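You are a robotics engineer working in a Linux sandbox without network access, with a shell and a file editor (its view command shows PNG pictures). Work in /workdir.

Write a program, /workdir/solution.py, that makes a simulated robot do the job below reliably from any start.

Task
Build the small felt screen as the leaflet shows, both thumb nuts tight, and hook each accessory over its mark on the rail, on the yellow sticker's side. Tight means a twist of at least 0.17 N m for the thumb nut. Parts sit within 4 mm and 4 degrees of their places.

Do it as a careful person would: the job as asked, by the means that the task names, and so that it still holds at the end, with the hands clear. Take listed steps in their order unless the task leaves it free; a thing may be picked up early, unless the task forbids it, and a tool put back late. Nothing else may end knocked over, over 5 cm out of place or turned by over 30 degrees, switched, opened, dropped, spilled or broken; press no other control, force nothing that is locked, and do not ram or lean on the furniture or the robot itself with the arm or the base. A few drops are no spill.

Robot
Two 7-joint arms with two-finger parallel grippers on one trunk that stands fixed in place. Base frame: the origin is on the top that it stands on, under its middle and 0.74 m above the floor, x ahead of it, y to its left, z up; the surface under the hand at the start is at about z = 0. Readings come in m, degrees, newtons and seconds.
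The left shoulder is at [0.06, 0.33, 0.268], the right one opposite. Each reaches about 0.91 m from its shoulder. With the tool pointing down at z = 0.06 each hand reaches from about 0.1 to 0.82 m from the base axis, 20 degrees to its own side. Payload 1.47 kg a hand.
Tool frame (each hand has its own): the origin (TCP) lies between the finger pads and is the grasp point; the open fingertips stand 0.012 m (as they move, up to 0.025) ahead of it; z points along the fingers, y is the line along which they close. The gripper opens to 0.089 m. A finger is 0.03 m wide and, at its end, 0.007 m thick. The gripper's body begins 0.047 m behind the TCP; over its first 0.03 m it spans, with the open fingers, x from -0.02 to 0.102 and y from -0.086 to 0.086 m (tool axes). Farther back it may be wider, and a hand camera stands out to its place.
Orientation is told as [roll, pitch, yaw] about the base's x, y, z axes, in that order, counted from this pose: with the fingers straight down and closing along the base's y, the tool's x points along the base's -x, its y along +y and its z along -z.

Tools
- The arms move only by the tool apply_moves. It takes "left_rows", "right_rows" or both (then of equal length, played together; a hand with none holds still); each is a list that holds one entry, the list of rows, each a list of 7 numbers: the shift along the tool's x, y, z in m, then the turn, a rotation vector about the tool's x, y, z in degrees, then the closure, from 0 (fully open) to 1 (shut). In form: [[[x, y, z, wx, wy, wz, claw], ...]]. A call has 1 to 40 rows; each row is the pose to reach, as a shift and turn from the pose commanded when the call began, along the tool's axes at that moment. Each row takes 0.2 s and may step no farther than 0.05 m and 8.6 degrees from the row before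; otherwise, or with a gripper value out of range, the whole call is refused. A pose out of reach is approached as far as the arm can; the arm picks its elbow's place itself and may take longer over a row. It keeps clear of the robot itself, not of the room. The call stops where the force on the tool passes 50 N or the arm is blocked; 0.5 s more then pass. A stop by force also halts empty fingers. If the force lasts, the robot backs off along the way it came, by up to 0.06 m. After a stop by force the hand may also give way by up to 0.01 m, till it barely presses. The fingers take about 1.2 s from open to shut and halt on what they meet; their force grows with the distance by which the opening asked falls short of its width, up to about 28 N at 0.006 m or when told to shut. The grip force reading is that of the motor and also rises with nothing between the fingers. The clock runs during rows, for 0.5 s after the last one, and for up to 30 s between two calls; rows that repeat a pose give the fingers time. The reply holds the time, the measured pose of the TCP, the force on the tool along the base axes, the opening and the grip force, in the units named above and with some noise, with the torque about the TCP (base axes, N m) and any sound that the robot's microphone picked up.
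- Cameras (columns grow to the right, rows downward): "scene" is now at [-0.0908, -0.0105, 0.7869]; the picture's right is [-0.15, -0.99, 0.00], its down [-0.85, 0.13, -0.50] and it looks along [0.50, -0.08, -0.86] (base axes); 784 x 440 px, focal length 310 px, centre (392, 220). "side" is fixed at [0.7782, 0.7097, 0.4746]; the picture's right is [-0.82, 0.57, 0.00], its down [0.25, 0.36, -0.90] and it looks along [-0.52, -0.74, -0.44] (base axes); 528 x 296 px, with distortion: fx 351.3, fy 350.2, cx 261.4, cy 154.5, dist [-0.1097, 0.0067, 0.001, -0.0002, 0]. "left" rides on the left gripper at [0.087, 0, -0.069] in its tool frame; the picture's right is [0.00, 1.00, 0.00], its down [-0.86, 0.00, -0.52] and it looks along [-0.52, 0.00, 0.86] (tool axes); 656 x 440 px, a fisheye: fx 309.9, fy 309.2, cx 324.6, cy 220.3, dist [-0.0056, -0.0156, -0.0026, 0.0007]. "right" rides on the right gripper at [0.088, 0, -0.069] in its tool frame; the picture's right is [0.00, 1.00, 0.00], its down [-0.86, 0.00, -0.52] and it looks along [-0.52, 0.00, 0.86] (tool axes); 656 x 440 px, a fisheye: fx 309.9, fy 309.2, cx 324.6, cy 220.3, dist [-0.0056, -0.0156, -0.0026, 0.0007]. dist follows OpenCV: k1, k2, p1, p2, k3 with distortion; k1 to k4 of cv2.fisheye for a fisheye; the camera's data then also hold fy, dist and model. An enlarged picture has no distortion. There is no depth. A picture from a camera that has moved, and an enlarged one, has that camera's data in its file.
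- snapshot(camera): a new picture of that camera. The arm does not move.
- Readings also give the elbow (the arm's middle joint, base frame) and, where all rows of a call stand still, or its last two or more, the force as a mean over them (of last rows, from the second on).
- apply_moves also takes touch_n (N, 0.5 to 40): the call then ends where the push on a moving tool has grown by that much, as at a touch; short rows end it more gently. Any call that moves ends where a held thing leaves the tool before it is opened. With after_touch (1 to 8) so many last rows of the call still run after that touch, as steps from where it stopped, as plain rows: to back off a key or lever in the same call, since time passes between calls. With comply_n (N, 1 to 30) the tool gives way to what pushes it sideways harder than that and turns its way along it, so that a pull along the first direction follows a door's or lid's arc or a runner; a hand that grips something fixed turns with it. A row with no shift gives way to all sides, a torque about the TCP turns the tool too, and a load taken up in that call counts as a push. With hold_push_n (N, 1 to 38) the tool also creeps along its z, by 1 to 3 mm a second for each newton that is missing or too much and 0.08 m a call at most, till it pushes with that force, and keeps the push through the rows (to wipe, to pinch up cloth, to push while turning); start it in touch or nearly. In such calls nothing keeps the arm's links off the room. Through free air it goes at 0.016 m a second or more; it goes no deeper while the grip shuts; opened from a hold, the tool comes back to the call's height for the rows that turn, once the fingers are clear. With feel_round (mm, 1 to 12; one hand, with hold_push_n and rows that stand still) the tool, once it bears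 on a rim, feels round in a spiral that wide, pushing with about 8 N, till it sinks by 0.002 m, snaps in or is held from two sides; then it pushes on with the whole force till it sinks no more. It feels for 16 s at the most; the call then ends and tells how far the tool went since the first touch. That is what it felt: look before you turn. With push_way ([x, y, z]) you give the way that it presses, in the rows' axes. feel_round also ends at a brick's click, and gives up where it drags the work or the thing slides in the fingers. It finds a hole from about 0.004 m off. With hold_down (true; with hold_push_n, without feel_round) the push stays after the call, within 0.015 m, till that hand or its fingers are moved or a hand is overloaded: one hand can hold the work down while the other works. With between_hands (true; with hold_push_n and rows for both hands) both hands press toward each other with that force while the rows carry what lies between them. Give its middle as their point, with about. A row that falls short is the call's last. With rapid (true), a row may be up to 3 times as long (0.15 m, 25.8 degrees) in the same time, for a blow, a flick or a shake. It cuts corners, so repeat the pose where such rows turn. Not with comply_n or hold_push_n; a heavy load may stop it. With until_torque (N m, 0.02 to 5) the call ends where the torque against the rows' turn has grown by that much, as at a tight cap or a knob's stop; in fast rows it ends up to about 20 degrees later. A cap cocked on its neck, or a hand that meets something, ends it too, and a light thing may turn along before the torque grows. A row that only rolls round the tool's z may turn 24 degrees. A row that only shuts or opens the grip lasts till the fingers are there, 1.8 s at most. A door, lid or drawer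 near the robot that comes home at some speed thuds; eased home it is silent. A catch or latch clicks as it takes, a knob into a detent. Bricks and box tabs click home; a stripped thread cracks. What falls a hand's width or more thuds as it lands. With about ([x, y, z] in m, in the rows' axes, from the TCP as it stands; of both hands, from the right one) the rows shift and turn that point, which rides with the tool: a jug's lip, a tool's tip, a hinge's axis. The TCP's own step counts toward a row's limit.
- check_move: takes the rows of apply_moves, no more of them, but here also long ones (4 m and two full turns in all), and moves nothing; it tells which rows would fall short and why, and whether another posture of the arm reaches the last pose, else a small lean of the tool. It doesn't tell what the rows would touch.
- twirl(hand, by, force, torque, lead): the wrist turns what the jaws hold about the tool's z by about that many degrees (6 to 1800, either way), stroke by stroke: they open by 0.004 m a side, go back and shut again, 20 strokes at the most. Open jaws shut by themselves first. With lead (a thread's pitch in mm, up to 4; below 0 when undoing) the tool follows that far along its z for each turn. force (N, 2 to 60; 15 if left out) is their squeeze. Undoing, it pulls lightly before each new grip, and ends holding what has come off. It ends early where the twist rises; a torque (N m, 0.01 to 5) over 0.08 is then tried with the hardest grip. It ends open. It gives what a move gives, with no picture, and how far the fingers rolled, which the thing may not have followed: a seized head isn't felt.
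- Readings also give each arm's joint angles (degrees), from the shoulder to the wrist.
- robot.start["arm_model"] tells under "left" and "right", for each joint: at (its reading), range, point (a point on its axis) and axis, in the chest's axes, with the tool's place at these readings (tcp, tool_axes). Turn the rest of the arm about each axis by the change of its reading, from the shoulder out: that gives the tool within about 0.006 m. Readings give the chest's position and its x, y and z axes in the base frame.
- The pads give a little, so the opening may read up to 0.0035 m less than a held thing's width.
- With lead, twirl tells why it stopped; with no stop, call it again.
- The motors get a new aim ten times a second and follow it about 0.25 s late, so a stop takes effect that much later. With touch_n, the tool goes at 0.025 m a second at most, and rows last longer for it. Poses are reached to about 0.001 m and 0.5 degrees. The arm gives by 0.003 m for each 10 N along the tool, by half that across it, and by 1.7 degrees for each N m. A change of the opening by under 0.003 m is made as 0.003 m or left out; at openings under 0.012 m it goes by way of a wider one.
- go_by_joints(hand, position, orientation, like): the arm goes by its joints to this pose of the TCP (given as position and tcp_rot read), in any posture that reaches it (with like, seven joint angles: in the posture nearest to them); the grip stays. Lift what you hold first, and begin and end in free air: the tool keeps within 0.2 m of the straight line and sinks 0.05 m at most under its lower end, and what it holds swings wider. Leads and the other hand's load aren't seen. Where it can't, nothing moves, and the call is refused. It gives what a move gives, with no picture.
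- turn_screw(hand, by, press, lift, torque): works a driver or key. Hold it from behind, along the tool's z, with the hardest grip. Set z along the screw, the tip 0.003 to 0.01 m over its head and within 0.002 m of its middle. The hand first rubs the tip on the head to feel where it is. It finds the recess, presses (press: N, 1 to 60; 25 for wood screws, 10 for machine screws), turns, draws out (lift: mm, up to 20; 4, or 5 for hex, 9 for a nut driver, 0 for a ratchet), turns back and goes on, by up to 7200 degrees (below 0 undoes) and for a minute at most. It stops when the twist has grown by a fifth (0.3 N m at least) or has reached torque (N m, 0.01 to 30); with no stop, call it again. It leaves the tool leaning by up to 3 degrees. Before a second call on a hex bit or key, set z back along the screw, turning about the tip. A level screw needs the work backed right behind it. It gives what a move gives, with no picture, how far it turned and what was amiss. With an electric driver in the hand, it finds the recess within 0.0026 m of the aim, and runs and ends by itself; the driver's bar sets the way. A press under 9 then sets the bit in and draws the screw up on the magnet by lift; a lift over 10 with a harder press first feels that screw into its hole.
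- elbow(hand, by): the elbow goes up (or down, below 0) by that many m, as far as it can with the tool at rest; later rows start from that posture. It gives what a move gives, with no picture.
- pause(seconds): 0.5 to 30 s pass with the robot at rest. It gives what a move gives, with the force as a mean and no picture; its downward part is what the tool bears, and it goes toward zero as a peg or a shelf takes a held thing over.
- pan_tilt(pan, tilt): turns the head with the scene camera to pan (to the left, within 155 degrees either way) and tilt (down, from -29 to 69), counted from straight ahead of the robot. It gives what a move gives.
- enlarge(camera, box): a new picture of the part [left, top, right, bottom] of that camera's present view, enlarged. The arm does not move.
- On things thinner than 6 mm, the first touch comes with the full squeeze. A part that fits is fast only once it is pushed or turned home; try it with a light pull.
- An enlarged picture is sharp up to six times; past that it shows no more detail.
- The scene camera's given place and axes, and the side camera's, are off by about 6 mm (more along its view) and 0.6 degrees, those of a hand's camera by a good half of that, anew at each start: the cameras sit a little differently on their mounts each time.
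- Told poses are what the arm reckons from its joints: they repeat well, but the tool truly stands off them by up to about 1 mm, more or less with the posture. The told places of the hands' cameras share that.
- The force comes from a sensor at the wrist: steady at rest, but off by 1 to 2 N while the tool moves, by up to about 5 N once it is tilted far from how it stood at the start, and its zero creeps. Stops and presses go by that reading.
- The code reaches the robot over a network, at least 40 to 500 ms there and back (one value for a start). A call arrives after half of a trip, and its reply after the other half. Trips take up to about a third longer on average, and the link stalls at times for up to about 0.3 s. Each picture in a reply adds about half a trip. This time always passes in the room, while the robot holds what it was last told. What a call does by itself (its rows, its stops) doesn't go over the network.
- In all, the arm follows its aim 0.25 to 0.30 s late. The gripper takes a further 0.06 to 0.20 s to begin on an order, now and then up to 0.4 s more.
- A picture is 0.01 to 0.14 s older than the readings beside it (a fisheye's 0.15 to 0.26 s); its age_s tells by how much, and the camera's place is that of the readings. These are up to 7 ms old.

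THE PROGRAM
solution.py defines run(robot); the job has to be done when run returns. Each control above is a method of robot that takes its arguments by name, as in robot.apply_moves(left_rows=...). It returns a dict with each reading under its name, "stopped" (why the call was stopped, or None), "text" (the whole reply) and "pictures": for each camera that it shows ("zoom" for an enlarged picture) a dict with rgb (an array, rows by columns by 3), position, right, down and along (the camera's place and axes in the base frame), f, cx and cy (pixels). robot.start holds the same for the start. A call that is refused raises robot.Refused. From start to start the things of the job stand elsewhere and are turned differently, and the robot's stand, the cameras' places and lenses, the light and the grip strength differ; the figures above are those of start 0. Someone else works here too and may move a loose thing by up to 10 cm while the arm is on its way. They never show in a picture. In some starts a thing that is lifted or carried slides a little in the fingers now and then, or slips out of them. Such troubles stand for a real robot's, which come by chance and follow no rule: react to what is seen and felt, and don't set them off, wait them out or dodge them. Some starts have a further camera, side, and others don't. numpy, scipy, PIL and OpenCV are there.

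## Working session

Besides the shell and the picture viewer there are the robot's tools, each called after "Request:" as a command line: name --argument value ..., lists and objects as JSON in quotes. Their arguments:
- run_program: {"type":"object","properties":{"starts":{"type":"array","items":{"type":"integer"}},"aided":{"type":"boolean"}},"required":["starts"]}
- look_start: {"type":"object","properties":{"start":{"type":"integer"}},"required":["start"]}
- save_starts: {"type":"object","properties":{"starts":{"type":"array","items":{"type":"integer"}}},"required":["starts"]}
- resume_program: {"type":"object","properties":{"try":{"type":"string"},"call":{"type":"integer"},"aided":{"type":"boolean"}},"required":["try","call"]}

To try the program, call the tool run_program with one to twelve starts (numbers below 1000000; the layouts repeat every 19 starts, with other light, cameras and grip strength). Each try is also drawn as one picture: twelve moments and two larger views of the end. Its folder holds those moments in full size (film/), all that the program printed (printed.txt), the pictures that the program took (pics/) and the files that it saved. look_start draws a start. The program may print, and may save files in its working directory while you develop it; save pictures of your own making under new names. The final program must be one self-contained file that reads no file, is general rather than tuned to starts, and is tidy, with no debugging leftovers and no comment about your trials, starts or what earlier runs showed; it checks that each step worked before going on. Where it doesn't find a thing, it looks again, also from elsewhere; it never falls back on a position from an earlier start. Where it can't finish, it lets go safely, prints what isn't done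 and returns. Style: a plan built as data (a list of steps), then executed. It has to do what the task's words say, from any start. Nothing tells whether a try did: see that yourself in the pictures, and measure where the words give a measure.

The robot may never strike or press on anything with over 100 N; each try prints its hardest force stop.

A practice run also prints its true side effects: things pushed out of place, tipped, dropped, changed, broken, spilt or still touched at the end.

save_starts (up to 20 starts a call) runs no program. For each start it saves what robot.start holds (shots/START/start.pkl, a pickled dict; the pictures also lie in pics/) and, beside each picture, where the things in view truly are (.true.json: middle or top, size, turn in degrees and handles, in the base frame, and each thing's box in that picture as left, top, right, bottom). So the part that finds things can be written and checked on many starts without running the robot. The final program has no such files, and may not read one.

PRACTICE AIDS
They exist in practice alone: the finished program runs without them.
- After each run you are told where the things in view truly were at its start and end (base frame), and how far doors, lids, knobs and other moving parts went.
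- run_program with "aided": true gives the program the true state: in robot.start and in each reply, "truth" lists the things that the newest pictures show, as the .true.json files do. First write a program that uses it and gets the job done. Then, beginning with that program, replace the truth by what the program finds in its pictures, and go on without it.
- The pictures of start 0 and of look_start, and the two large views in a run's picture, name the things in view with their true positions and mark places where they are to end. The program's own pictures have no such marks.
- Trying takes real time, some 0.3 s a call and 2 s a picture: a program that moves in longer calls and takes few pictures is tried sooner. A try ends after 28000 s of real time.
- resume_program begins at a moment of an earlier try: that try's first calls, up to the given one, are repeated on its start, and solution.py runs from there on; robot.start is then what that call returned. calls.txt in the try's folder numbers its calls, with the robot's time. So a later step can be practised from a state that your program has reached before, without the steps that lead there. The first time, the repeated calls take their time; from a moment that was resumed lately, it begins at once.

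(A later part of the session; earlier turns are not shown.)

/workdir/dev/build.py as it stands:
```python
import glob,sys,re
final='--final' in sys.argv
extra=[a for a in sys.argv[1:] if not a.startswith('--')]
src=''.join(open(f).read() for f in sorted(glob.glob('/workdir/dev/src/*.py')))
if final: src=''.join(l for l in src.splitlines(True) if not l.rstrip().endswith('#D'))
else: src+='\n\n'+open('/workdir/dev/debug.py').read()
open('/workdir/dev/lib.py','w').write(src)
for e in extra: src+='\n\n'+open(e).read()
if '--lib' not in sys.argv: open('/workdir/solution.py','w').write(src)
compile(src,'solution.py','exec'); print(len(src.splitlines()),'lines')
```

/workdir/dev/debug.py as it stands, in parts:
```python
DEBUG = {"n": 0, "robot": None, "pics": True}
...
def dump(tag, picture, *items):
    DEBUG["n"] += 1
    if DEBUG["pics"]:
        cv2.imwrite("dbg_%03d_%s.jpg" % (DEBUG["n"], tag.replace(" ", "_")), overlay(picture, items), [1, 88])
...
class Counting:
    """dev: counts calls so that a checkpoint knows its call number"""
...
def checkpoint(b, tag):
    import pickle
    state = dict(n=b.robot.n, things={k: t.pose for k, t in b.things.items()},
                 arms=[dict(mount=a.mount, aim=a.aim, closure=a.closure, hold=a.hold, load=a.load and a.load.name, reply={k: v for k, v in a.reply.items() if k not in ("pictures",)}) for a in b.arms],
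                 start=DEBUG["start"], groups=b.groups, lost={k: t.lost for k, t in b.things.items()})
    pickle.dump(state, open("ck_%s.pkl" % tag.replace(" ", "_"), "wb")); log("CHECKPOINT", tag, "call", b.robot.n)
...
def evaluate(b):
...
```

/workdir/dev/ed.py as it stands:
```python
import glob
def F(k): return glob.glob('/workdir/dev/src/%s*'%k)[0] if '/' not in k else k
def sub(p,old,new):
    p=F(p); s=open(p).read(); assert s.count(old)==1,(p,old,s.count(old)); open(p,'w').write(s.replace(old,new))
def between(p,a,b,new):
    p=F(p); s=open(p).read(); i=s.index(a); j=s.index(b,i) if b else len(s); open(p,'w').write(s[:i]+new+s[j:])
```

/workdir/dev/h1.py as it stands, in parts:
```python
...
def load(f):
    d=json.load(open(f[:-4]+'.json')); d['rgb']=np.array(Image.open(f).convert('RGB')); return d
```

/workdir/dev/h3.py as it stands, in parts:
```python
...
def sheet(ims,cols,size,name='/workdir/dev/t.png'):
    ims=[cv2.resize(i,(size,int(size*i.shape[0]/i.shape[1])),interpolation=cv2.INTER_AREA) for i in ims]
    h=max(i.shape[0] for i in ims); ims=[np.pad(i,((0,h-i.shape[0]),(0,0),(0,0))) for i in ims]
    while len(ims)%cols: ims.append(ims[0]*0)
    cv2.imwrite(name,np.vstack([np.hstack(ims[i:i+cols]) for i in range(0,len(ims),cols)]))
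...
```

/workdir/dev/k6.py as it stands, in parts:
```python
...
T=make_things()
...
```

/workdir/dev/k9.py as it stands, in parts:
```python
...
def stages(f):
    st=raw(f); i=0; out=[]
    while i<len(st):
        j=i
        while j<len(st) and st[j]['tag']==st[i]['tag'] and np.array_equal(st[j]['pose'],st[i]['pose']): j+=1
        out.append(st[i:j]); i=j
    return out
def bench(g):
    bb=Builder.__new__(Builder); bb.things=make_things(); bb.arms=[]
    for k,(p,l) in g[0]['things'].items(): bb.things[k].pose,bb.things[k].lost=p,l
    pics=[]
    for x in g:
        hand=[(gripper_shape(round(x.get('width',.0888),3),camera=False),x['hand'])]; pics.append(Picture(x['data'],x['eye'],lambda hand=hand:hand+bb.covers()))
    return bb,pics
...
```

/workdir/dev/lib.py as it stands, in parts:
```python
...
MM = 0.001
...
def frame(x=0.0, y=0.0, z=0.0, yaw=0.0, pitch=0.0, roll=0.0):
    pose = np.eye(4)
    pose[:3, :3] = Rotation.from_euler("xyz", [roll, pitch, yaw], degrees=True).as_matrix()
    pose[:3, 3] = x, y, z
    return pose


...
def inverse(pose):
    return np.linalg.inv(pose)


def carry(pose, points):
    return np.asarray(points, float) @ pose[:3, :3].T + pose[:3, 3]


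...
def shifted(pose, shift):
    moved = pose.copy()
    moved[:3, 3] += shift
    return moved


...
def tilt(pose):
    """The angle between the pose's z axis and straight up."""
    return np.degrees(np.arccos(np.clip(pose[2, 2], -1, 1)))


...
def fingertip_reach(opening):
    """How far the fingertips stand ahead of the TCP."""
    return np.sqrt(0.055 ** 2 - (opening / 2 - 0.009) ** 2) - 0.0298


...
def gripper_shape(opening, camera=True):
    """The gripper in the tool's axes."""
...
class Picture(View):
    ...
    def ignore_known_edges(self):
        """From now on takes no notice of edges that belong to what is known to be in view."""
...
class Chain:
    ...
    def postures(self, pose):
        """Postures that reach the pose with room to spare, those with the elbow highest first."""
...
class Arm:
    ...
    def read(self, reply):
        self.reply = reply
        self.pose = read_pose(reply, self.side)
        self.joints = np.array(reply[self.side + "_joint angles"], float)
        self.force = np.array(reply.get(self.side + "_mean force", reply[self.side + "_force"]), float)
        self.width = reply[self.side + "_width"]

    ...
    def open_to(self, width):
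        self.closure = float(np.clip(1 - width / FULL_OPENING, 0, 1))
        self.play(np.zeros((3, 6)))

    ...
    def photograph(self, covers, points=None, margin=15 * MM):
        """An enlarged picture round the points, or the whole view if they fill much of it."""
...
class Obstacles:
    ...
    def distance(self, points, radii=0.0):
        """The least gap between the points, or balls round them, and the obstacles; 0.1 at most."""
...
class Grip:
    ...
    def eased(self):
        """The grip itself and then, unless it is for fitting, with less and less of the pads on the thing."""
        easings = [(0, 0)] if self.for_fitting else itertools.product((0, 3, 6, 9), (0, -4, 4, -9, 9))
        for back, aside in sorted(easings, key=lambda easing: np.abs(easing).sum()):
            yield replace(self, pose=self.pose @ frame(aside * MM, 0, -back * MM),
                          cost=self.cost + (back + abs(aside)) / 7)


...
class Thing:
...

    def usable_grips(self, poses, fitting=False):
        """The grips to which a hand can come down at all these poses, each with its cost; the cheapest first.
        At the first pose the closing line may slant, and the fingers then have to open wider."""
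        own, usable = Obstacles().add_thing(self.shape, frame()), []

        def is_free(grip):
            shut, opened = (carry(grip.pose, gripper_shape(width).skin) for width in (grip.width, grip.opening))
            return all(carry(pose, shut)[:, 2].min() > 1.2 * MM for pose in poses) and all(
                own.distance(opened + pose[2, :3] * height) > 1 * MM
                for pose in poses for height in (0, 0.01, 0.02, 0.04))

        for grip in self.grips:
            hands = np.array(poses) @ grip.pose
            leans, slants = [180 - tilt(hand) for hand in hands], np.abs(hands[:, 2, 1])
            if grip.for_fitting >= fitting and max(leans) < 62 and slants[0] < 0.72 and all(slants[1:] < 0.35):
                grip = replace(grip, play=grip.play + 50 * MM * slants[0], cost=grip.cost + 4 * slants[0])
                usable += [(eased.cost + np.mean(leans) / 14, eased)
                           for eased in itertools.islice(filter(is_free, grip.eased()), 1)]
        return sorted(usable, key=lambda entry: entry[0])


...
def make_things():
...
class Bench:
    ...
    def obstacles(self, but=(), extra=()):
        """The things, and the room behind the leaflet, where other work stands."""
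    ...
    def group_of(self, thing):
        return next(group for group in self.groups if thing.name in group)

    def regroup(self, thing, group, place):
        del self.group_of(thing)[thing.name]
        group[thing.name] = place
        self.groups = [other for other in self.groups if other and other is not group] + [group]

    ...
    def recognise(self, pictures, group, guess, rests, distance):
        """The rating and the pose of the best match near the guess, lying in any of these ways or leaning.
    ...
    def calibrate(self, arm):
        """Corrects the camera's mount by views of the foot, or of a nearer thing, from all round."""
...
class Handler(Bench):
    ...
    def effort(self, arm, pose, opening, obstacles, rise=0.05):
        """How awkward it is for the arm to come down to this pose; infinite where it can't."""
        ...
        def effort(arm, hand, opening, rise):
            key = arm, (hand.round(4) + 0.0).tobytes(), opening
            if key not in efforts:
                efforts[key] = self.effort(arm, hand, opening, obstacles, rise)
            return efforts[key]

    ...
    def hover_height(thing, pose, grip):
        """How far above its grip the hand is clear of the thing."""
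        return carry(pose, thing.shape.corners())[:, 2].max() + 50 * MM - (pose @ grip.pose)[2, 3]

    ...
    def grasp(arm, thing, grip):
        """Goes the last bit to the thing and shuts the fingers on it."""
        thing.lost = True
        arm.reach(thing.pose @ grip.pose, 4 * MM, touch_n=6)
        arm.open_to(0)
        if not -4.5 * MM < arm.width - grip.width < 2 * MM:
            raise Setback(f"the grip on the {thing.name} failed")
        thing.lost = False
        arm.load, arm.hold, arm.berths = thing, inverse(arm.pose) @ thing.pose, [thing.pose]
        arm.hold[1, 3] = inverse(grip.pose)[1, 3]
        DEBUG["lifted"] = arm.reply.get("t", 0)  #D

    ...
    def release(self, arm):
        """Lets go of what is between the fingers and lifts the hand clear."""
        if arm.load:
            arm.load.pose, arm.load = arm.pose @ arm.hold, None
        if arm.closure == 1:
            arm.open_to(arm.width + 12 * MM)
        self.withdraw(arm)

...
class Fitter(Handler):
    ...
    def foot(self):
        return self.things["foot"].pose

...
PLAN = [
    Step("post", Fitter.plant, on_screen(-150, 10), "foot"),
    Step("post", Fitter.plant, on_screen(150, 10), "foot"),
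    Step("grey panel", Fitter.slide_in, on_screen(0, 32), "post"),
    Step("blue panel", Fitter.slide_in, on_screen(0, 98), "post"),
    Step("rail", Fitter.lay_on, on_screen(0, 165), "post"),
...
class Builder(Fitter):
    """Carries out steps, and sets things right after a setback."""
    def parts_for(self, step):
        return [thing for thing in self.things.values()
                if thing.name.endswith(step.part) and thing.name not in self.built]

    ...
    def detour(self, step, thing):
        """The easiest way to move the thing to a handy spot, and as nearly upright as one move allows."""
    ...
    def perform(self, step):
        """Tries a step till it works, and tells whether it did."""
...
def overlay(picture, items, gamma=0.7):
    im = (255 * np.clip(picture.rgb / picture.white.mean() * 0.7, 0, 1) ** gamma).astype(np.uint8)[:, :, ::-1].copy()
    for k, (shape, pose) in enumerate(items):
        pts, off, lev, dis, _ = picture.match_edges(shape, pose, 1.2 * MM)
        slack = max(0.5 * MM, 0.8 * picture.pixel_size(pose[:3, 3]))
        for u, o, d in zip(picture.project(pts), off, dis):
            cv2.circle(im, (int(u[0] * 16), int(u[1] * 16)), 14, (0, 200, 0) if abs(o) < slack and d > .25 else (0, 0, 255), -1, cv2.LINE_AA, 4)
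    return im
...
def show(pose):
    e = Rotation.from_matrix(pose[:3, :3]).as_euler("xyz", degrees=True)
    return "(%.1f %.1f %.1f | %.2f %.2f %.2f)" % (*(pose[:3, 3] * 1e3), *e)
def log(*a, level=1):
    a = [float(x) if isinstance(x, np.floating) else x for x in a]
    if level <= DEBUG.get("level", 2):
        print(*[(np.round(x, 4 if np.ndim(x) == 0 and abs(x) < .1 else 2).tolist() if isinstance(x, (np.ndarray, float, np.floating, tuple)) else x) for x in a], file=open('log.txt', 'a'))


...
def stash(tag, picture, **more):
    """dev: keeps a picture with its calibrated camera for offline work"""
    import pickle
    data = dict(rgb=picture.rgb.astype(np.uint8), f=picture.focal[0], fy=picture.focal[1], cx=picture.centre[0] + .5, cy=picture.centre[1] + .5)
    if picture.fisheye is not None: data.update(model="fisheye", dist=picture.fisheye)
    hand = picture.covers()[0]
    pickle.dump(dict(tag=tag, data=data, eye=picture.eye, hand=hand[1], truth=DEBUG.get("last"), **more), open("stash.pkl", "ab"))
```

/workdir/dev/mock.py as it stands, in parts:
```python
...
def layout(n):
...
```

```bash
cd /workdir/dev && ls ../shots | tr '\n' ' '; cat > k21.py <<'E'
from mock import *
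import warnings; warnings.simplefilter('ignore')
def state():
    b=layout(18); pose=pickle.load(open('k20.pkl','rb')); pose[2,3]=.0597
    for step in PLAN[:7]:
        th=b.parts_for(step)[0]; b.regroup(th,b.built,step.place); th.pose=b.foot@step.place
    th=b.things['card pocket']; th.pose=pose
    return b,th,pose
if __name__=='__main__':
  b,th,pose=state(); ob=b.obstacles([th]); step=PLAN[7]
  for rest in th.rests:
    print('rest',lib.show(rest))
    for c,g in th.usable_grips([pose,rest])[:12]:
        h=pose@g.pose; sk=carry(h,gripper_shape(g.opening).skin)
        print('  %.1f'%c,lib.show(g.pose),g.width,'lean %.0f'%(180-tilt(h)),[round(float(b.effort(a,h,g.opening,ob,b.hover_height(th,pose,g))),1) for a in b.arms],'%.1f'%(1e3*ob.distance(sk)),[len(a.chain.postures(h)) for a in b.arms])
  d=b.detour(step,th); print(d.cost,lib.show(d.grip.pose),lib.show(d.goal))
E
python3 k21.py
```

```text
0 1 10 11 12 13 14 15 16 17 18 2 3 4 5 6 7 8 9 rest (0.0 0.0 0.0 | 0.00 0.00 0.00)
rest (0.0 0.0 -9.5 | -64.80 0.00 0.00)
rest (0.0 0.0 25.0 | -0.00 90.00 0.00)
  8.2 (-11.0 -27.5 3.3 | 0.00 45.00 0.00) 0.0344 lean 58 [inf, inf] 29.3 [0, 0]
  8.2 (-11.0 -27.5 3.3 | 0.00 -45.00 180.00) 0.0344 lean 58 [inf, inf] 29.3 [0, 0]
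  8.3 (-11.3 -27.5 0.4 | 0.00 -30.00 180.00) 0.0344 lean 50 [inf, inf] 19.2 [0, 1]
rest (0.0 0.0 25.0 | 0.00 -90.00 0.00)
  8.2 (11.0 -27.5 3.3 | 0.00 -45.00 0.00) 0.0344 lean 58 [inf, inf] 29.0 [4, 5]
  8.2 (11.0 -27.5 3.3 | 0.00 45.00 180.00) 0.0344 lean 58 [inf, inf] 29.0 [4, 5]
  8.3 (11.3 -27.5 0.4 | 0.00 -30.00 0.00) 0.0344 lean 50 [inf, inf] 16.3 [5, 5]
rest (0.0 0.0 44.9 | 90.00 0.00 0.00)
  2.2 (0.0 -15.5 20.0 | 90.00 90.00 0.00) 0.049 lean 48 [inf, inf] 100.0 [5, 2]
  2.2 (0.0 -15.9 16.9 | 0.00 -75.00 90.00) 0.049 lean 33 [inf, inf] 100.0 [5, 0]
  2.2 (0.0 -15.9 16.9 | 0.00 75.00 -90.00) 0.049 lean 33 [inf, inf] 100.0 [5, 0]
  2.6 (0.0 -14.5 12.5 | -0.00 -60.00 90.00) 0.049 lean 18 [inf, inf] 100.0 [5, 0]
  2.6 (0.0 -14.5 12.5 | -0.00 60.00 -90.00) 0.049 lean 18 [inf, inf] 86.3 [5, 0]
  3.0 (0.0 0.8 43.2 | 0.00 -45.00 90.00) 0.048 lean 3 [inf, inf] 100.0 [5, 0]
  3.0 (0.0 0.8 43.2 | 0.00 45.00 -90.00) 0.048 lean 3 [inf, inf] 71.2 [5, 0]
  3.0 (0.0 -14.8 7.3 | 0.00 -45.00 90.00) 0.049 lean 3 [inf, inf] 100.0 [5, 0]
  3.4 (0.0 6.3 45.4 | -0.00 -60.00 90.00) 0.048 lean 18 [inf, inf] 100.0 [5, 0]
  3.4 (0.0 6.3 45.4 | -0.00 60.00 -90.00) 0.048 lean 18 [inf, inf] 100.0 [5, 0]
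  3.6 (0.0 -18.1 11.6 | -0.00 -30.00 90.00) 0.049 lean 12 [inf, inf] 74.4 [5, 0]
  3.8 (0.0 -2.9 40.3 | -0.00 -30.00 90.00) 0.048 lean 12 [inf, inf] 98.9 [5, 0]
rest (0.0 0.0 59.7 | 138.28 0.00 0.00)
  0.7 (0.0 -19.0 11.5 | 0.00 -45.00 90.00) 0.049 lean 3 [inf, inf] 98.7 [5, 0]
  0.7 (0.0 -19.0 11.5 | 0.00 45.00 -90.00) 0.049 lean 3 [inf, inf] 49.6 [5, 0]
  1.3 (0.0 -21.5 9.6 | -0.00 -30.00 90.00) 0.049 lean 12 [inf, inf] 70.6 [5, 0]
  1.3 (0.0 -21.5 9.6 | 0.00 30.00 -90.00) 0.049 lean 12 [inf, inf] 21.5 [5, 0]
  1.5 (0.0 0.8 43.2 | 0.00 -45.00 90.00) 0.048 lean 3 [inf, inf] 100.0 [5, 0]
  1.5 (0.0 0.8 43.2 | 0.00 45.00 -90.00) 0.048 lean 3 [inf, inf] 71.2 [5, 0]
  1.7 (0.0 -17.1 14.0 | -0.00 -60.00 90.00) 0.049 lean 18 [inf, inf] 100.0 [5, 0]
  1.7 (0.0 -17.1 14.0 | -0.00 60.00 -90.00) 0.049 lean 18 [inf, inf] 83.6 [5, 0]
  2.1 (0.0 -2.9 40.3 | -0.00 -30.00 90.00) 0.048 lean 12 [inf, inf] 98.9 [5, 0]
  2.1 (0.0 -2.9 40.3 | 0.00 30.00 -90.00) 0.048 lean 12 [inf, inf] 46.3 [5, 0]
  2.3 (0.0 -24.4 8.4 | 0.00 -15.00 90.00) 0.049 lean 27 [inf, 2.5] 45.1 [5, 1]
  2.3 (0.0 -24.4 8.4 | 0.00 15.00 -90.00) 0.049 lean 27 [inf, 2.8] 11.7 [5, 2]
rest (0.0 0.0 68.0 | -180.00 0.00 0.00)
  1.9 (0.0 -27.5 8.0 | 0.00 0.00 90.00) 0.049 lean 42 [2.4, 1.1] 17.8 [5, 3]
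  1.9 (-0.0 -27.5 8.0 | 0.00 0.00 -90.00) 0.049 lean 42 [inf, inf] -2.2 [5, 5]
  1.9 (0.0 -24.4 8.4 | 0.00 15.00 -90.00) 0.049 lean 27 [inf, 2.8] 11.7 [5, 2]
  1.9 (0.0 -24.4 8.4 | 0.00 -15.00 90.00) 0.049 lean 27 [inf, 2.5] 45.1 [5, 1]
  1.9 (0.0 -21.5 9.6 | -0.00 -30.00 90.00) 0.049 lean 12 [inf, inf] 70.6 [5, 0]
  1.9 (0.0 -21.5 9.6 | 0.00 30.00 -90.00) 0.049 lean 12 [inf, inf] 21.5 [5, 0]
  2.2 (0.0 -19.0 11.5 | 0.00 -45.00 90.00) 0.049 lean 3 [inf, inf] 98.7 [5, 0]
  2.2 (0.0 -19.0 11.5 | 0.00 45.00 -90.00) 0.049 lean 3 [inf, inf] 49.6 [5, 0]
  3.0 (-0.0 -30.6 8.4 | 0.00 15.00 90.00) 0.049 lean 57 [inf, inf] -0.4 [5, 1]
  3.2 (0.0 -1.4 37.7 | -0.00 -30.00 90.00) 0.048 lean 12 [inf, inf] 99.1 [5, 0]
  3.2 (0.0 -1.4 37.7 | 0.00 30.00 -90.00) 0.048 lean 12 [inf, inf] 46.1 [5, 0]
  3.2 (0.0 -17.1 14.0 | -0.00 60.00 -90.00) 0.049 lean 18 [inf, inf] 83.6 [5, 0]
9.627254625296548 (0.0 6.1 47.0 | 90.00 90.00 0.00) (230.0 26.0 44.9 | 90.00 0.00 180.00)
```

```bash
cd /workdir && grep -n "def checkpoint" -A36 dev/debug.py; awk '$1>=800 && $1<=835' runs/048_start151/calls.txt | tr '\n' ';'; echo; grep -n enlarge runs/048_start151/calls.txt | tail -n 26 | cut -d: -f2 | awk '{printf $1" "}'
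```

```text
36:def checkpoint(b, tag):
37-    import pickle
38-    state = dict(n=b.robot.n, things={k: t.pose for k, t in b.things.items()},
39-                 arms=[dict(mount=a.mount, aim=a.aim, closure=a.closure, hold=a.hold, load=a.load and a.load.name, reply={k: v for k, v in a.reply.items() if k not in ("pictures",)}) for a in b.arms],
40-                 start=DEBUG["start"], groups=b.groups, lost={k: t.lost for k, t in b.things.items()})
41-    pickle.dump(state, open("ck_%s.pkl" % tag.replace(" ", "_"), "wb")); log("CHECKPOINT", tag, "call", b.robot.n)
42-def begin(cls, robot):
43-    """dev: a fresh worker, or one restored from /workdir/dev/resume.txt"""
44-    import pickle, os
45-    path = open("/workdir/dev/resume.txt").read().strip() if os.path.exists("/workdir/dev/resume.txt") else ""
46-    r = Counting(robot)
47-    if not path:
48-        DEBUG["start"] = robot.start
49-        return cls(r), False
50-    st = pickle.load(open("/workdir/" + path, "rb"))
51-    r.start = DEBUG["start"] = st["start"]; r.n = st["n"]
52-    b = cls(r)
53-    for k, p in st["things"].items(): b.things[k].pose = p
54-    for a, d in zip(b.arms, st["arms"]):
55-        a.read(d["reply"]); a.mount, a.aim, a.closure, a.hold = d["mount"], d["aim"], d["closure"], d["hold"]
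56-        a.load = d["load"] and b.things[d["load"]]
57-    b.groups = st["groups"]; b.built = b.group_of(b.things["foot"])
58-    for k, v in st["lost"].items(): b.things[k].lost = v
59-    return b, True
60-
61-
62-def watch(r, n):
63-    """dev: logs every change of a true pose that comes with a picture"""
64-    if not r.get("pictures"): return
65-    seen = DEBUG.setdefault("seen", {})
66-    DEBUG["last"] = r.get("truth") or []
67-    for t in r.get("truth") or []:
68-        if t["name"] == "leaflet" and DEBUG["n"]: continue
69-        old = seen.setdefault(t["name"], [])
70-        now = np.r_[np.array(t["centre"]) * 1e3, t["yaw"], t["tilt"]]
71-        if not any(np.abs(now - o)[:3].max() < 1.5 and abs(wrap(now[3] - o[3])) < 1.5 + 999 * ("nut" in t["name"]) and abs(now[4] - o[4]) < 1.5 for o in old):
72-            log("  TRUE" if len(old) < 1 + ("post" in t["name"][-4:] or "nut" in t["name"]) else " TRUE", t["name"], now.astype(int), "call", n)
800 1514.7 s go_by_joints;801 1516.4 s go_by_joints;802 1518.1 s go_by_joints;803 1519.5 s go_by_joints;804 1520.8 s go_by_joints;805 1521.9 s apply_moves;806 1522.1 s enlarge;807 1526.7 s apply_moves;808 1528.5 s apply_moves;809 1530.2 s apply_moves;810 1533.3 s apply_moves;811 1534.9 s go_by_joints;812 1536.3 s go_by_joints;813 1538.0 s go_by_joints;814 1539.5 s go_by_joints;815 1541.0 s go_by_joints;816 1542.6 s go_by_joints;817 1544.2 s go_by_joints;818 1545.4 s apply_moves;819 1545.6 s check_move;820 1545.8 s check_move;821 1547.3 s go_by_joints;822 1548.9 s go_by_joints;823 1550.4 s go_by_joints;824 1551.8 s go_by_joints;825 1553.3 s go_by_joints;826 1554.4 s apply_moves;827 1554.6 s snapshot;828 1554.8 s check_move;829 1555.0 s check_move;830 1556.1 s go_by_joints;831 1557.5 s go_by_joints;832 1558.9 s go_by_joints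;833 1560.3 s go_by_joints;834 1561.3 s go_by_joints;835 1562.4 s apply_moves;
608 621 625 638 704 707 732 736 798 806 851 857 922 930 978 984 1047 1056 1102 1108 1167 1176 1220 1226 1287 1296 
```

Request:
save_starts --starts '[151]'

```text
shots/151: start.pkl, pics/000_scene.true.json, pics/000_right.true.json, pics/000_left.true.json, pics/000_side.true.json
```

```bash
cd /workdir/dev && python3 - <<'E'
from ed import *
sub('45','''itertools.product((0, 3, 6, 9), (0, -4, 4, -9, 9))''','''itertools.product((0, 3, 6, 9), (0, -4, 4, -9, 9, -14, 14))''')
sub('45','''                grip = replace(grip, play=grip.play + 50 * MM * slants[0], cost=grip.cost + 4 * slants[0])
                usable += [(eased.cost + np.mean(leans) / 14, eased)
                           for eased in itertools.islice(filter(is_free, grip.eased()), 1)]
''','''                grip = replace(grip, play=grip.play + 50 * MM * slants[0], cost=grip.cost + 4 * slants[0])
                options = (eased for eased in grip.eased() if self.bite(eased) > 4.4 * MM and is_free(eased))
                usable += [(eased.cost + np.mean(leans) / 14, eased) for eased in itertools.islice(options, 1)]
''')
sub('45','''    def usable_grips(self, poses, fitting=False):''','''    def bite(self, grip):
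        """How far the thing reaches in between the pads, from the fingertips."""
        x, y, z = carry(inverse(grip.pose), self.shape.skin).T
        between = (np.abs(x) < 14 * MM) & (np.abs(y) > grip.width / 2 - 2 * MM)
        return (fingertip_reach(grip.width) - z[between]).max(initial=0)

    def usable_grips(self, poses, fitting=False):''')
sub('45','''        easings = [(0, 0)] if self.for_fitting else itertools.product((0, 3, 6, 9), (0, -4, 4, -9, 9, -14, 14))
        for back, aside in sorted(easings, key=lambda easing: np.abs(easing).sum()):
''','''        easings = [(0, 0)] if self.for_fitting else itertools.product((0, 3, 6, 9), (0, -4, 4, -9, 9, -14, 14))
        for back, aside in sorted(easings, key=lambda easing: np.abs(easing).sum()):
''')
sub('60','''        arm.open_to(0)
        if not''','''        arm.open_to(0)
        log("gripped", thing.name, (arm.width - grip.width) * 1e3, "bite", thing.bite(grip) * 1e3, grip.for_fitting)  #D
        if not''')
E
cd .. && python3 dev/build.py --lib >/dev/null; cd dev; python3 - <<'E'
import sys; sys.path.insert(0,'/workdir/dev')
import lib
from lib import *
for n,t in make_things().items():
    if t.grips and 'second' not in n:
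        f=[t.bite(g)*1e3 for g in t.grips if g.for_fitting]; o=[t.bite(g)*1e3 for g in t.grips if not g.for_fitting]
        print(n,'fitting %.1f..%.1f'%(min(f),max(f)),'other %.1f..%.1f'%(min(o),max(o)),sum(x<4.4 for x in o),len(o))
E
python3 k21.py | tail -n 1
```

```text
first post fitting 28.5..31.0 other 21.0..149.0 0 288
grey panel fitting 26.9..28.0 other 15.5..281.0 0 576
blue panel fitting 26.9..28.0 other 15.5..281.0 0 576
rail fitting 10.0..12.0 other 16.0..304.0 0 576
first nut fitting 15.7..15.7 other 7.5..27.2 0 576
pen cup fitting 15.3..16.3 other 18.3..102.6 0 240
card pocket fitting 23.8..24.4 other 12.5..75.9 0 240
clip dish fitting 23.7..24.1 other 12.5..76.1 0 240
headset hook fitting 23.5..24.0 other 12.5..96.6 0 240
9.627254625296548 (0.0 6.1 47.0 | 90.00 90.00 0.00) (230.0 26.0 44.9 | 90.00 0.00 180.00)
```

```bash
cd /workdir/dev && python3 - <<'E'
from k21 import *
b,th,pose=state()
pickle.dump(dict(start=pickle.load(open('/workdir/shots/151/start.pkl','rb')),things={k:t.pose for k,t in b.things.items()},groups=b.groups),open('ck151.pkl','wb'))
print({k:(t.pose[:3,3]*1e3).round().tolist() if t.pose is not None else None for k,t in b.things.items()})
E
cat > x6.py <<'E'
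def run(robot):
    import pickle
    now = robot.start
    log("NOW", {k: v for k, v in now.items() if k.startswith("right") or k in ("text", "stopped")})
    print(now.get("text"))
    st = pickle.load(open("/workdir/dev/ck151.pkl", "rb"))
    r = Counting(robot); r.start = DEBUG["start"] = st["start"]; r.n = 808
    b = Builder(r)
    for k, p in st["things"].items(): b.things[k].pose = p
    b.groups = st["groups"]; b.built = b.group_of(b.things["foot"])
    for a in b.arms: a.read(now); a.aim = a.pose
    arm = b.arms[0]; arm.closure = 1.0
    dump("closed", arm.photograph(list))
    b.release(arm)
    for a in b.arms[::-1]: b.calibrate(a)
    b.things["card pocket"].lost = True
    checkpoint(b, "ready")
    try:
        b.perform(PLAN[7])
    except Setback as e:
        log("SETBACK final", str(e))
    evaluate(b)
E
grep -n "def dump" -A10 debug.py | head -14; cd .. && python3 dev/build.py dev/x6.py
```

```text
{'leaflet': [657.0, -14.0, 0.0], 'foot': [344.0, -90.0, 0.0], 'post holder': None, 'panel holder': [382.0, -339.0, 0.0], 'first post': [372.0, 58.0, 10.0], 'second post': [341.0, -240.0, 10.0], 'grey panel': [356.0, -91.0, 32.0], 'blue panel': [356.0, -91.0, 98.0], 'rail': [356.0, -91.0, 165.0], 'first nut': [372.0, 58.0, 179.0], 'second nut': [341.0, -240.0, 179.0], 'pen cup': [404.0, 312.0, 0.0], 'card pocket': [122.0, 185.0, 60.0], 'clip dish': [449.0, 154.0, 0.0], 'headset hook': [287.0, 175.0, 0.0]}
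10:def dump(tag, picture, *items):
11-    DEBUG["n"] += 1
12-    if DEBUG["pics"]:
13-        cv2.imwrite("dbg_%03d_%s.jpg" % (DEBUG["n"], tag.replace(" ", "_")), overlay(picture, items), [1, 88])
14-def show(pose):
15-    e = Rotation.from_matrix(pose[:3, :3]).as_euler("xyz", degrees=True)
16-    return "(%.1f %.1f %.1f | %.2f %.2f %.2f)" % (*(pose[:3, 3] * 1e3), *e)
17-def log(*a, level=1):
18-    a = [float(x) if isinstance(x, np.floating) else x for x in a]
19-    if level <= DEBUG.get("level", 2):
20-        print(*[(np.round(x, 4 if np.ndim(x) == 0 and abs(x) < .1 else 2).tolist() if isinstance(x, (np.ndarray, float, np.floating, tuple)) else x) for x in a], file=open('log.txt', 'a'))
2475 lines
```

Request:
resume_program --try "runs/048_start151" --call 808 --aided true

```text
start 151: the program ran to its end; ended at 3625 s after 1098 calls; force stops 0; side effects: none; picture: runs/050_start151/film.png
truly, at the start (base frame, m): screen foot middle [0.344, -0.09, 0.016], turned -96.0 degrees; grooved post middle [0.188, -0.484, 0.101], turned -83.0 degrees; grooved post middle [0.257, -0.476, 0.101], turned -83.0 degrees; grey felt panel middle [0.382, -0.363, 0.045], turned -1.0 degrees; blue felt panel middle [0.383, -0.315, 0.045], turned -1.0 degrees; top rail middle [0.199, -0.066, 0.007], turned -98.0 degrees; pen cup middle [0.4, 0.292, 0.047], turned -12.0 degrees; card pocket middle [0.179, 0.233, 0.034], turned -76.0 degrees; clip dish middle [0.47, 0.166, 0.027], turned 120.0 degrees; headset hook middle [0.274, 0.196, 0.037], turned -148.0 degrees; thumb nut middle [0.51, -0.091, 0.011], turned -23.0 degrees; thumb nut middle [0.481, 0.071, 0.011], turned -116.0 degrees; panel holder middle [0.382, -0.339, 0.014], turned -91.0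 degrees; leaflet middle [0.663, -0.014, 0.133], turned -92.0 degrees; post holder middle [0.222, -0.48, 0.014], turned -83.0 degrees
truly, at the end (base frame, m): screen foot middle [0.344, -0.09, 0.016], turned -96.0 degrees; grooved post middle [0.341, -0.241, 0.099], turned -97.0 degrees; grooved post middle [0.372, 0.057, 0.099], turned -97.0 degrees; grey felt panel middle [0.357, -0.092, 0.065], turned -96.0 degrees; blue felt panel middle [0.357, -0.092, 0.131], turned -96.0 degrees; top rail middle [0.357, -0.091, 0.172], turned -96.0 degrees; pen cup middle [0.409, 0.328, 0.047], turned -13.0 degrees; card pocket middle [0.42, 0.224, 0.025], turned 135.0 degrees; clip dish middle [0.47, 0.166, 0.027], turned 120.0 degrees; headset hook middle [0.274, 0.196, 0.037], turned -148.0 degrees; thumb nut middle [0.372, 0.057, 0.19], turned -82.0 degrees; thumb nut middle [0.341, -0.241, 0.19], turned -147.0 degrees; leaflet middle [0.663, -0.014, 0.133], turned -92.0 degrees; leaflet middle [0.886, 0.32, 0.133], turned 90.0 degrees
t: 1528.5
left_position: [0.0873, 0.1809, 0.0312]
left_tcp_rot: [-0.3, 48.3, -170.2]
left_force: [0.9, -0.8, -0.1]
left_mean force: [0.91, -0.87, -0.25]
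left_torque: [0.1, 0.02, 0.06]
left_width: 0.05
left_grasp_force: 27.2
left_joint angles: [92.8, -4.8, 32.6, 170.1, -35.8, 57.4, 166.0]
left_elbow: [0.0312, 0.3121, 0.5643]
right_position: [0.1964, -0.7059, 0.3992]
right_tcp_rot: [0.1, 21.9, 110.1]
right_force: [-0.9, -0.7, 1.8]
right_mean force: [-0.96, -0.7, 1.76]
right_torque: [0.19, -0.12, 0.04]
right_width: 0.0401
right_grasp_force: 0.1
right_joint angles: [-67.7, -31.8, -1.7, 125.5, -1.3, 64.4, 1.0]
right_elbow: [0.0171, -0.2291, 0.5451]
left joints allow a turn about the tool's z of: [250.0, -10.0]
chest position: [0.0002, 0.0001, 0.2679]
chest axes: [[1.0, 0.0, 0.0], [0.0, 1.0, 0.0], [0.0, 0.0, 1.0]]
head pan, tilt: [-9.9, 61.5]
card pocket at -32 mm along the foot: the card pocket is not to be seen
solution.py:1486: UserWarning: Gimbal lock detected. Setting third angle to zero since it is not possible to uniquely determine all angles.
  poses = [self.best_match(pictures, shape, start, distance, 180 * thing.shows_yaw(start))[1] for start in starts]
card pocket at -32 mm along the foot: the card pocket is not to be seen
card pocket at -32 mm along the foot: the card pocket is not to be seen
card pocket at -32 mm along the foot: the card pocket is not to be seen
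card pocket at -32 mm along the foot: the card pocket is not to be seen
card pocket at -32 mm along the foot: the card pocket is not to be seen
card pocket at -32 mm along the foot: the card pocket is not to be seen
```

```bash
cd /workdir; grep -nE "TRUE|INSPECT|pick out|SETBACK|CHECKPOINT" runs/050_start151/log.txt | cut -c1-170 | head -48
```

```text
2:  TRUE screen foot [344, -90, 16, -96, 0] call 809
3:  TRUE grooved post [341, -241, 99, -97, 0] call 809
4:  TRUE grooved post [372, 57, 99, -97, 0] call 809
5:  TRUE grey felt panel [357, -91, 65, -96, 0] call 809
6:  TRUE blue felt panel [356, -92, 131, -96, 0] call 809
7:  TRUE top rail [357, -91, 172, -96, 0] call 809
8:  TRUE pen cup [400, 292, 47, -12, 0] call 809
9:  TRUE card pocket [115, 186, 24, -80, 138] call 809
10:  TRUE clip dish [470, 166, 27, 120, 0] call 809
11:  TRUE headset hook [274, 196, 37, -148, 0] call 809
12:  TRUE thumb nut [372, 57, 190, -82, 0] call 809
13:  TRUE thumb nut [341, -241, 190, -147, 0] call 809
27: TRUE pen cup [409, 328, 47, -13, 0] call 821
28: TRUE card pocket [420, 224, 25, 135, 90] call 821
37:  TRUE panel holder [382, -339, 14, -91, 0] call 828
74:  TRUE post holder [222, -480, 14, -83, 0] call 858
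103:CHECKPOINT ready call 880
128:INSPECT3 card pocket 0.0055 (112.1 168.7 68.0 | -180.00 -0.00 0.00) OFF true-est 307.9 -39.5 9.0 tilt 90/180.0
148:INSPECT2 card pocket 0.0006 (112.2 195.5 59.7 | 138.28 -0.00 0.06) OFF true-est 307.8 -28.5 -26.8 tilt 90/138.3
180:pick out card pocket 0.11 (447.1 249.3 25.0 | 131.28 90.00 14.52)
199:INSPECT3 card pocket 0.24 (404.8 219.3 2.0 | -1.81 0.76 66.86) OFF true-est 9.9 2.9 -11.3 tilt 90/2.0
217:INSPECT2 card pocket 0.2 (431.6 211.6 0.5 | -0.00 0.00 -147.80) OFF true-est 3.2 -1.0 -9.5 tilt 90/0.0
257:pick out card pocket 0.22 (447.1 249.3 25.0 | 131.28 90.00 14.52)
276:INSPECT3 card pocket 0.17 (405.7 220.4 0.5 | -0.02 0.07 65.89) OFF true-est 9.2 4.1 -9.5 tilt 90/0.1
293:INSPECT2 card pocket 0.23 (438.7 221.7 68.1 | -179.99 -0.00 96.33) OFF true-est 4.4 -2.7 9.1 tilt 90/180.0
294:SETBACK card pocket at -32 mm along the foot the card pocket is not to be seen
323:INSPECT3 card pocket 0.0027 (111.3 198.6 -0.0 | 0.00 -0.00 0.09) OFF true-est 308.8 40.6 -9.0 tilt 90/0.0
343:INSPECT2 card pocket 0.0004 (110.9 167.6 68.0 | -180.00 -0.00 0.06) OFF true-est 309.1 -40.4 9.0 tilt 90/180.0
375:pick out card pocket 0.11 (447.0 246.0 25.0 | 124.82 90.00 8.32)
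394:INSPECT3 card pocket 0.18 (401.5 217.5 0.0 | -0.02 -0.01 70.83) OFF true-est 12.2 0.3 -9.1 tilt 90/0.0
411:INSPECT2 card pocket 0.22 (403.6 218.6 0.8 | -0.95 1.23 70.65) OFF true-est 10.0 1.7 -9.8 tilt 90/1.6
451:pick out card pocket 0.27 (447.1 249.9 25.0 | 125.39 90.00 9.58)
470:INSPECT3 card pocket 0.18 (401.9 218.3 -0.0 | -0.01 -0.01 69.77) OFF true-est 11.6 0.7 -9.0 tilt 90/0.0
487:INSPECT2 card pocket 0.2 (401.4 220.0 0.1 | -0.01 -0.00 74.70) OFF true-est 8.8 -1.1 -9.1 tilt 90/0.0
488:SETBACK card pocket at -32 mm along the foot the card pocket is not to be seen
517:INSPECT3 card pocket 0.0026 (111.2 165.9 66.6 | -179.57 0.38 -0.16) OFF true-est 308.9 -43.0 6.0 tilt 90/179.4
538:INSPECT2 card pocket 0.0003 (111.2 165.3 66.6 | -179.57 0.38 -0.08) OFF true-est 309.0 -43.2 6.0 tilt 90/179.4
570:pick out card pocket 0.0847 (446.9 248.2 25.0 | 99.23 90.00 -15.96)
593:INSPECT3 card pocket 0.23 (381.2 238.4 25.6 | -15.67 -89.93 150.19) OFF true-est -0.7 -1.9 3.5 tilt 90/89.9
609:INSPECT2 card pocket 0.23 (422.1 222.0 0.2 | -0.01 0.01 -149.84) OFF true-est 0.8 12.9 -9.2 tilt 90/0.0
649:pick out card pocket 0.16 (448.5 241.7 25.0 | 159.16 90.00 40.03)
670:INSPECT3 card pocket 0.18 (402.0 221.1 -0.1 | 0.00 0.01 72.40) OFF true-est 8.2 -0.6 -8.9 tilt 90/0.0
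687:INSPECT2 card pocket 0.21 (403.5 219.0 0.0 | -0.01 0.03 71.60) OFF true-est 10.0 1.6 -9.0 tilt 90/0.0
688:SETBACK card pocket at -32 mm along the foot the card pocket is not to be seen
717:INSPECT3 card pocket 0.0031 (112.9 166.6 68.0 | 180.00 -0.00 0.65) OFF true-est 307.7 -38.2 9.0 tilt 90/180.0
737:INSPECT2 card pocket 0.0003 (147.3 197.9 25.0 | 146.65 -90.00 -146.58) OFF true-est 0.0 41.5 -306.7 tilt 90/90.0
769:pick out card pocket 0.0971 (447.8 248.3 25.0 | 113.84 90.00 -1.39)
790:INSPECT3 card pocket 0.17 (402.1 221.6 -0.1 | 0.01 -0.01 68.47) OFF true-est 8.8 -0.0 -8.9 tilt 90/0.0
```

```bash
cd /workdir/dev && cat > k22.py <<'E'
from k9 import *
S=[g for g in stages('/workdir/runs/050_start151/stash.pkl') if carry(g[0]['pose'],T['card pocket'].shape.middle)[0]>.3][:2]
def job(a):
    i,hide=a; g=S[i]
    bb,pics=bench(g); name=g[0]['tag']
    if hide: bb.things['pen cup'].pose=shifted(bb.things['pen cup'].pose,(.009,.036,0))
    for p in pics: p.ignore_known_edges()
    L=[]; lib.dump=lambda *a:None; lib.log=lambda *a,**k:(L.extend(a[2:]) if a[0]=='recognise' else None)
    r,pose=bb.recognise(pics,{name:frame()},g[0]['pose'],bb.things[name].rests,.04)
    print(a,'%.2f %s tilt %.0f'%(r,lib.show(pose),tilt(pose)),*L,flush=True)
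    return overlay(pics[0],[(bb.things[name].shape,pose),(bb.things['pen cup'].shape,bb.things['pen cup'].pose)])
sheet(Pool(2).map(job,[(0,0),(0,1),(1,0),(1,1)]),4,400)
E
timeout 200 python3 k22.py
```

```text
(0, 1) 0.70 (447.7 248.0 25.2 | -1.42 89.96 -115.66) tilt 90 0.24:2 0.16:0 0.11:65 0.70:90 0.20L90 0.14:90 0.11:138 0.17:180 0.20L90 0.24L2 0.67L90
(0, 0) 0.24 (404.8 219.4 2.1 | -1.78 0.76 66.75) tilt 2 0.24:2 0.17:0 0.00L65 0.00L90 0.22L90 0.13L90 0.00L138 0.00L180 0.19L4 0.21L90 0.23L2
(1, 1) 0.83 (448.1 247.5 25.5 | 66.76 89.97 -47.89) tilt 90 0.20:0 0.16:65 0.83:90 0.24:90 0.21L90 0.16:138 0.23:180 0.26L90 0.80L90
(1, 0) 0.28 (409.3 247.8 71.4 | -179.98 -0.83 -144.95) tilt 179 0.20:0 0.00L65 0.00L90 0.21L90 0.00L90 0.00L138 0.00L180 0.28L179 0.19L2 0.23L92
```

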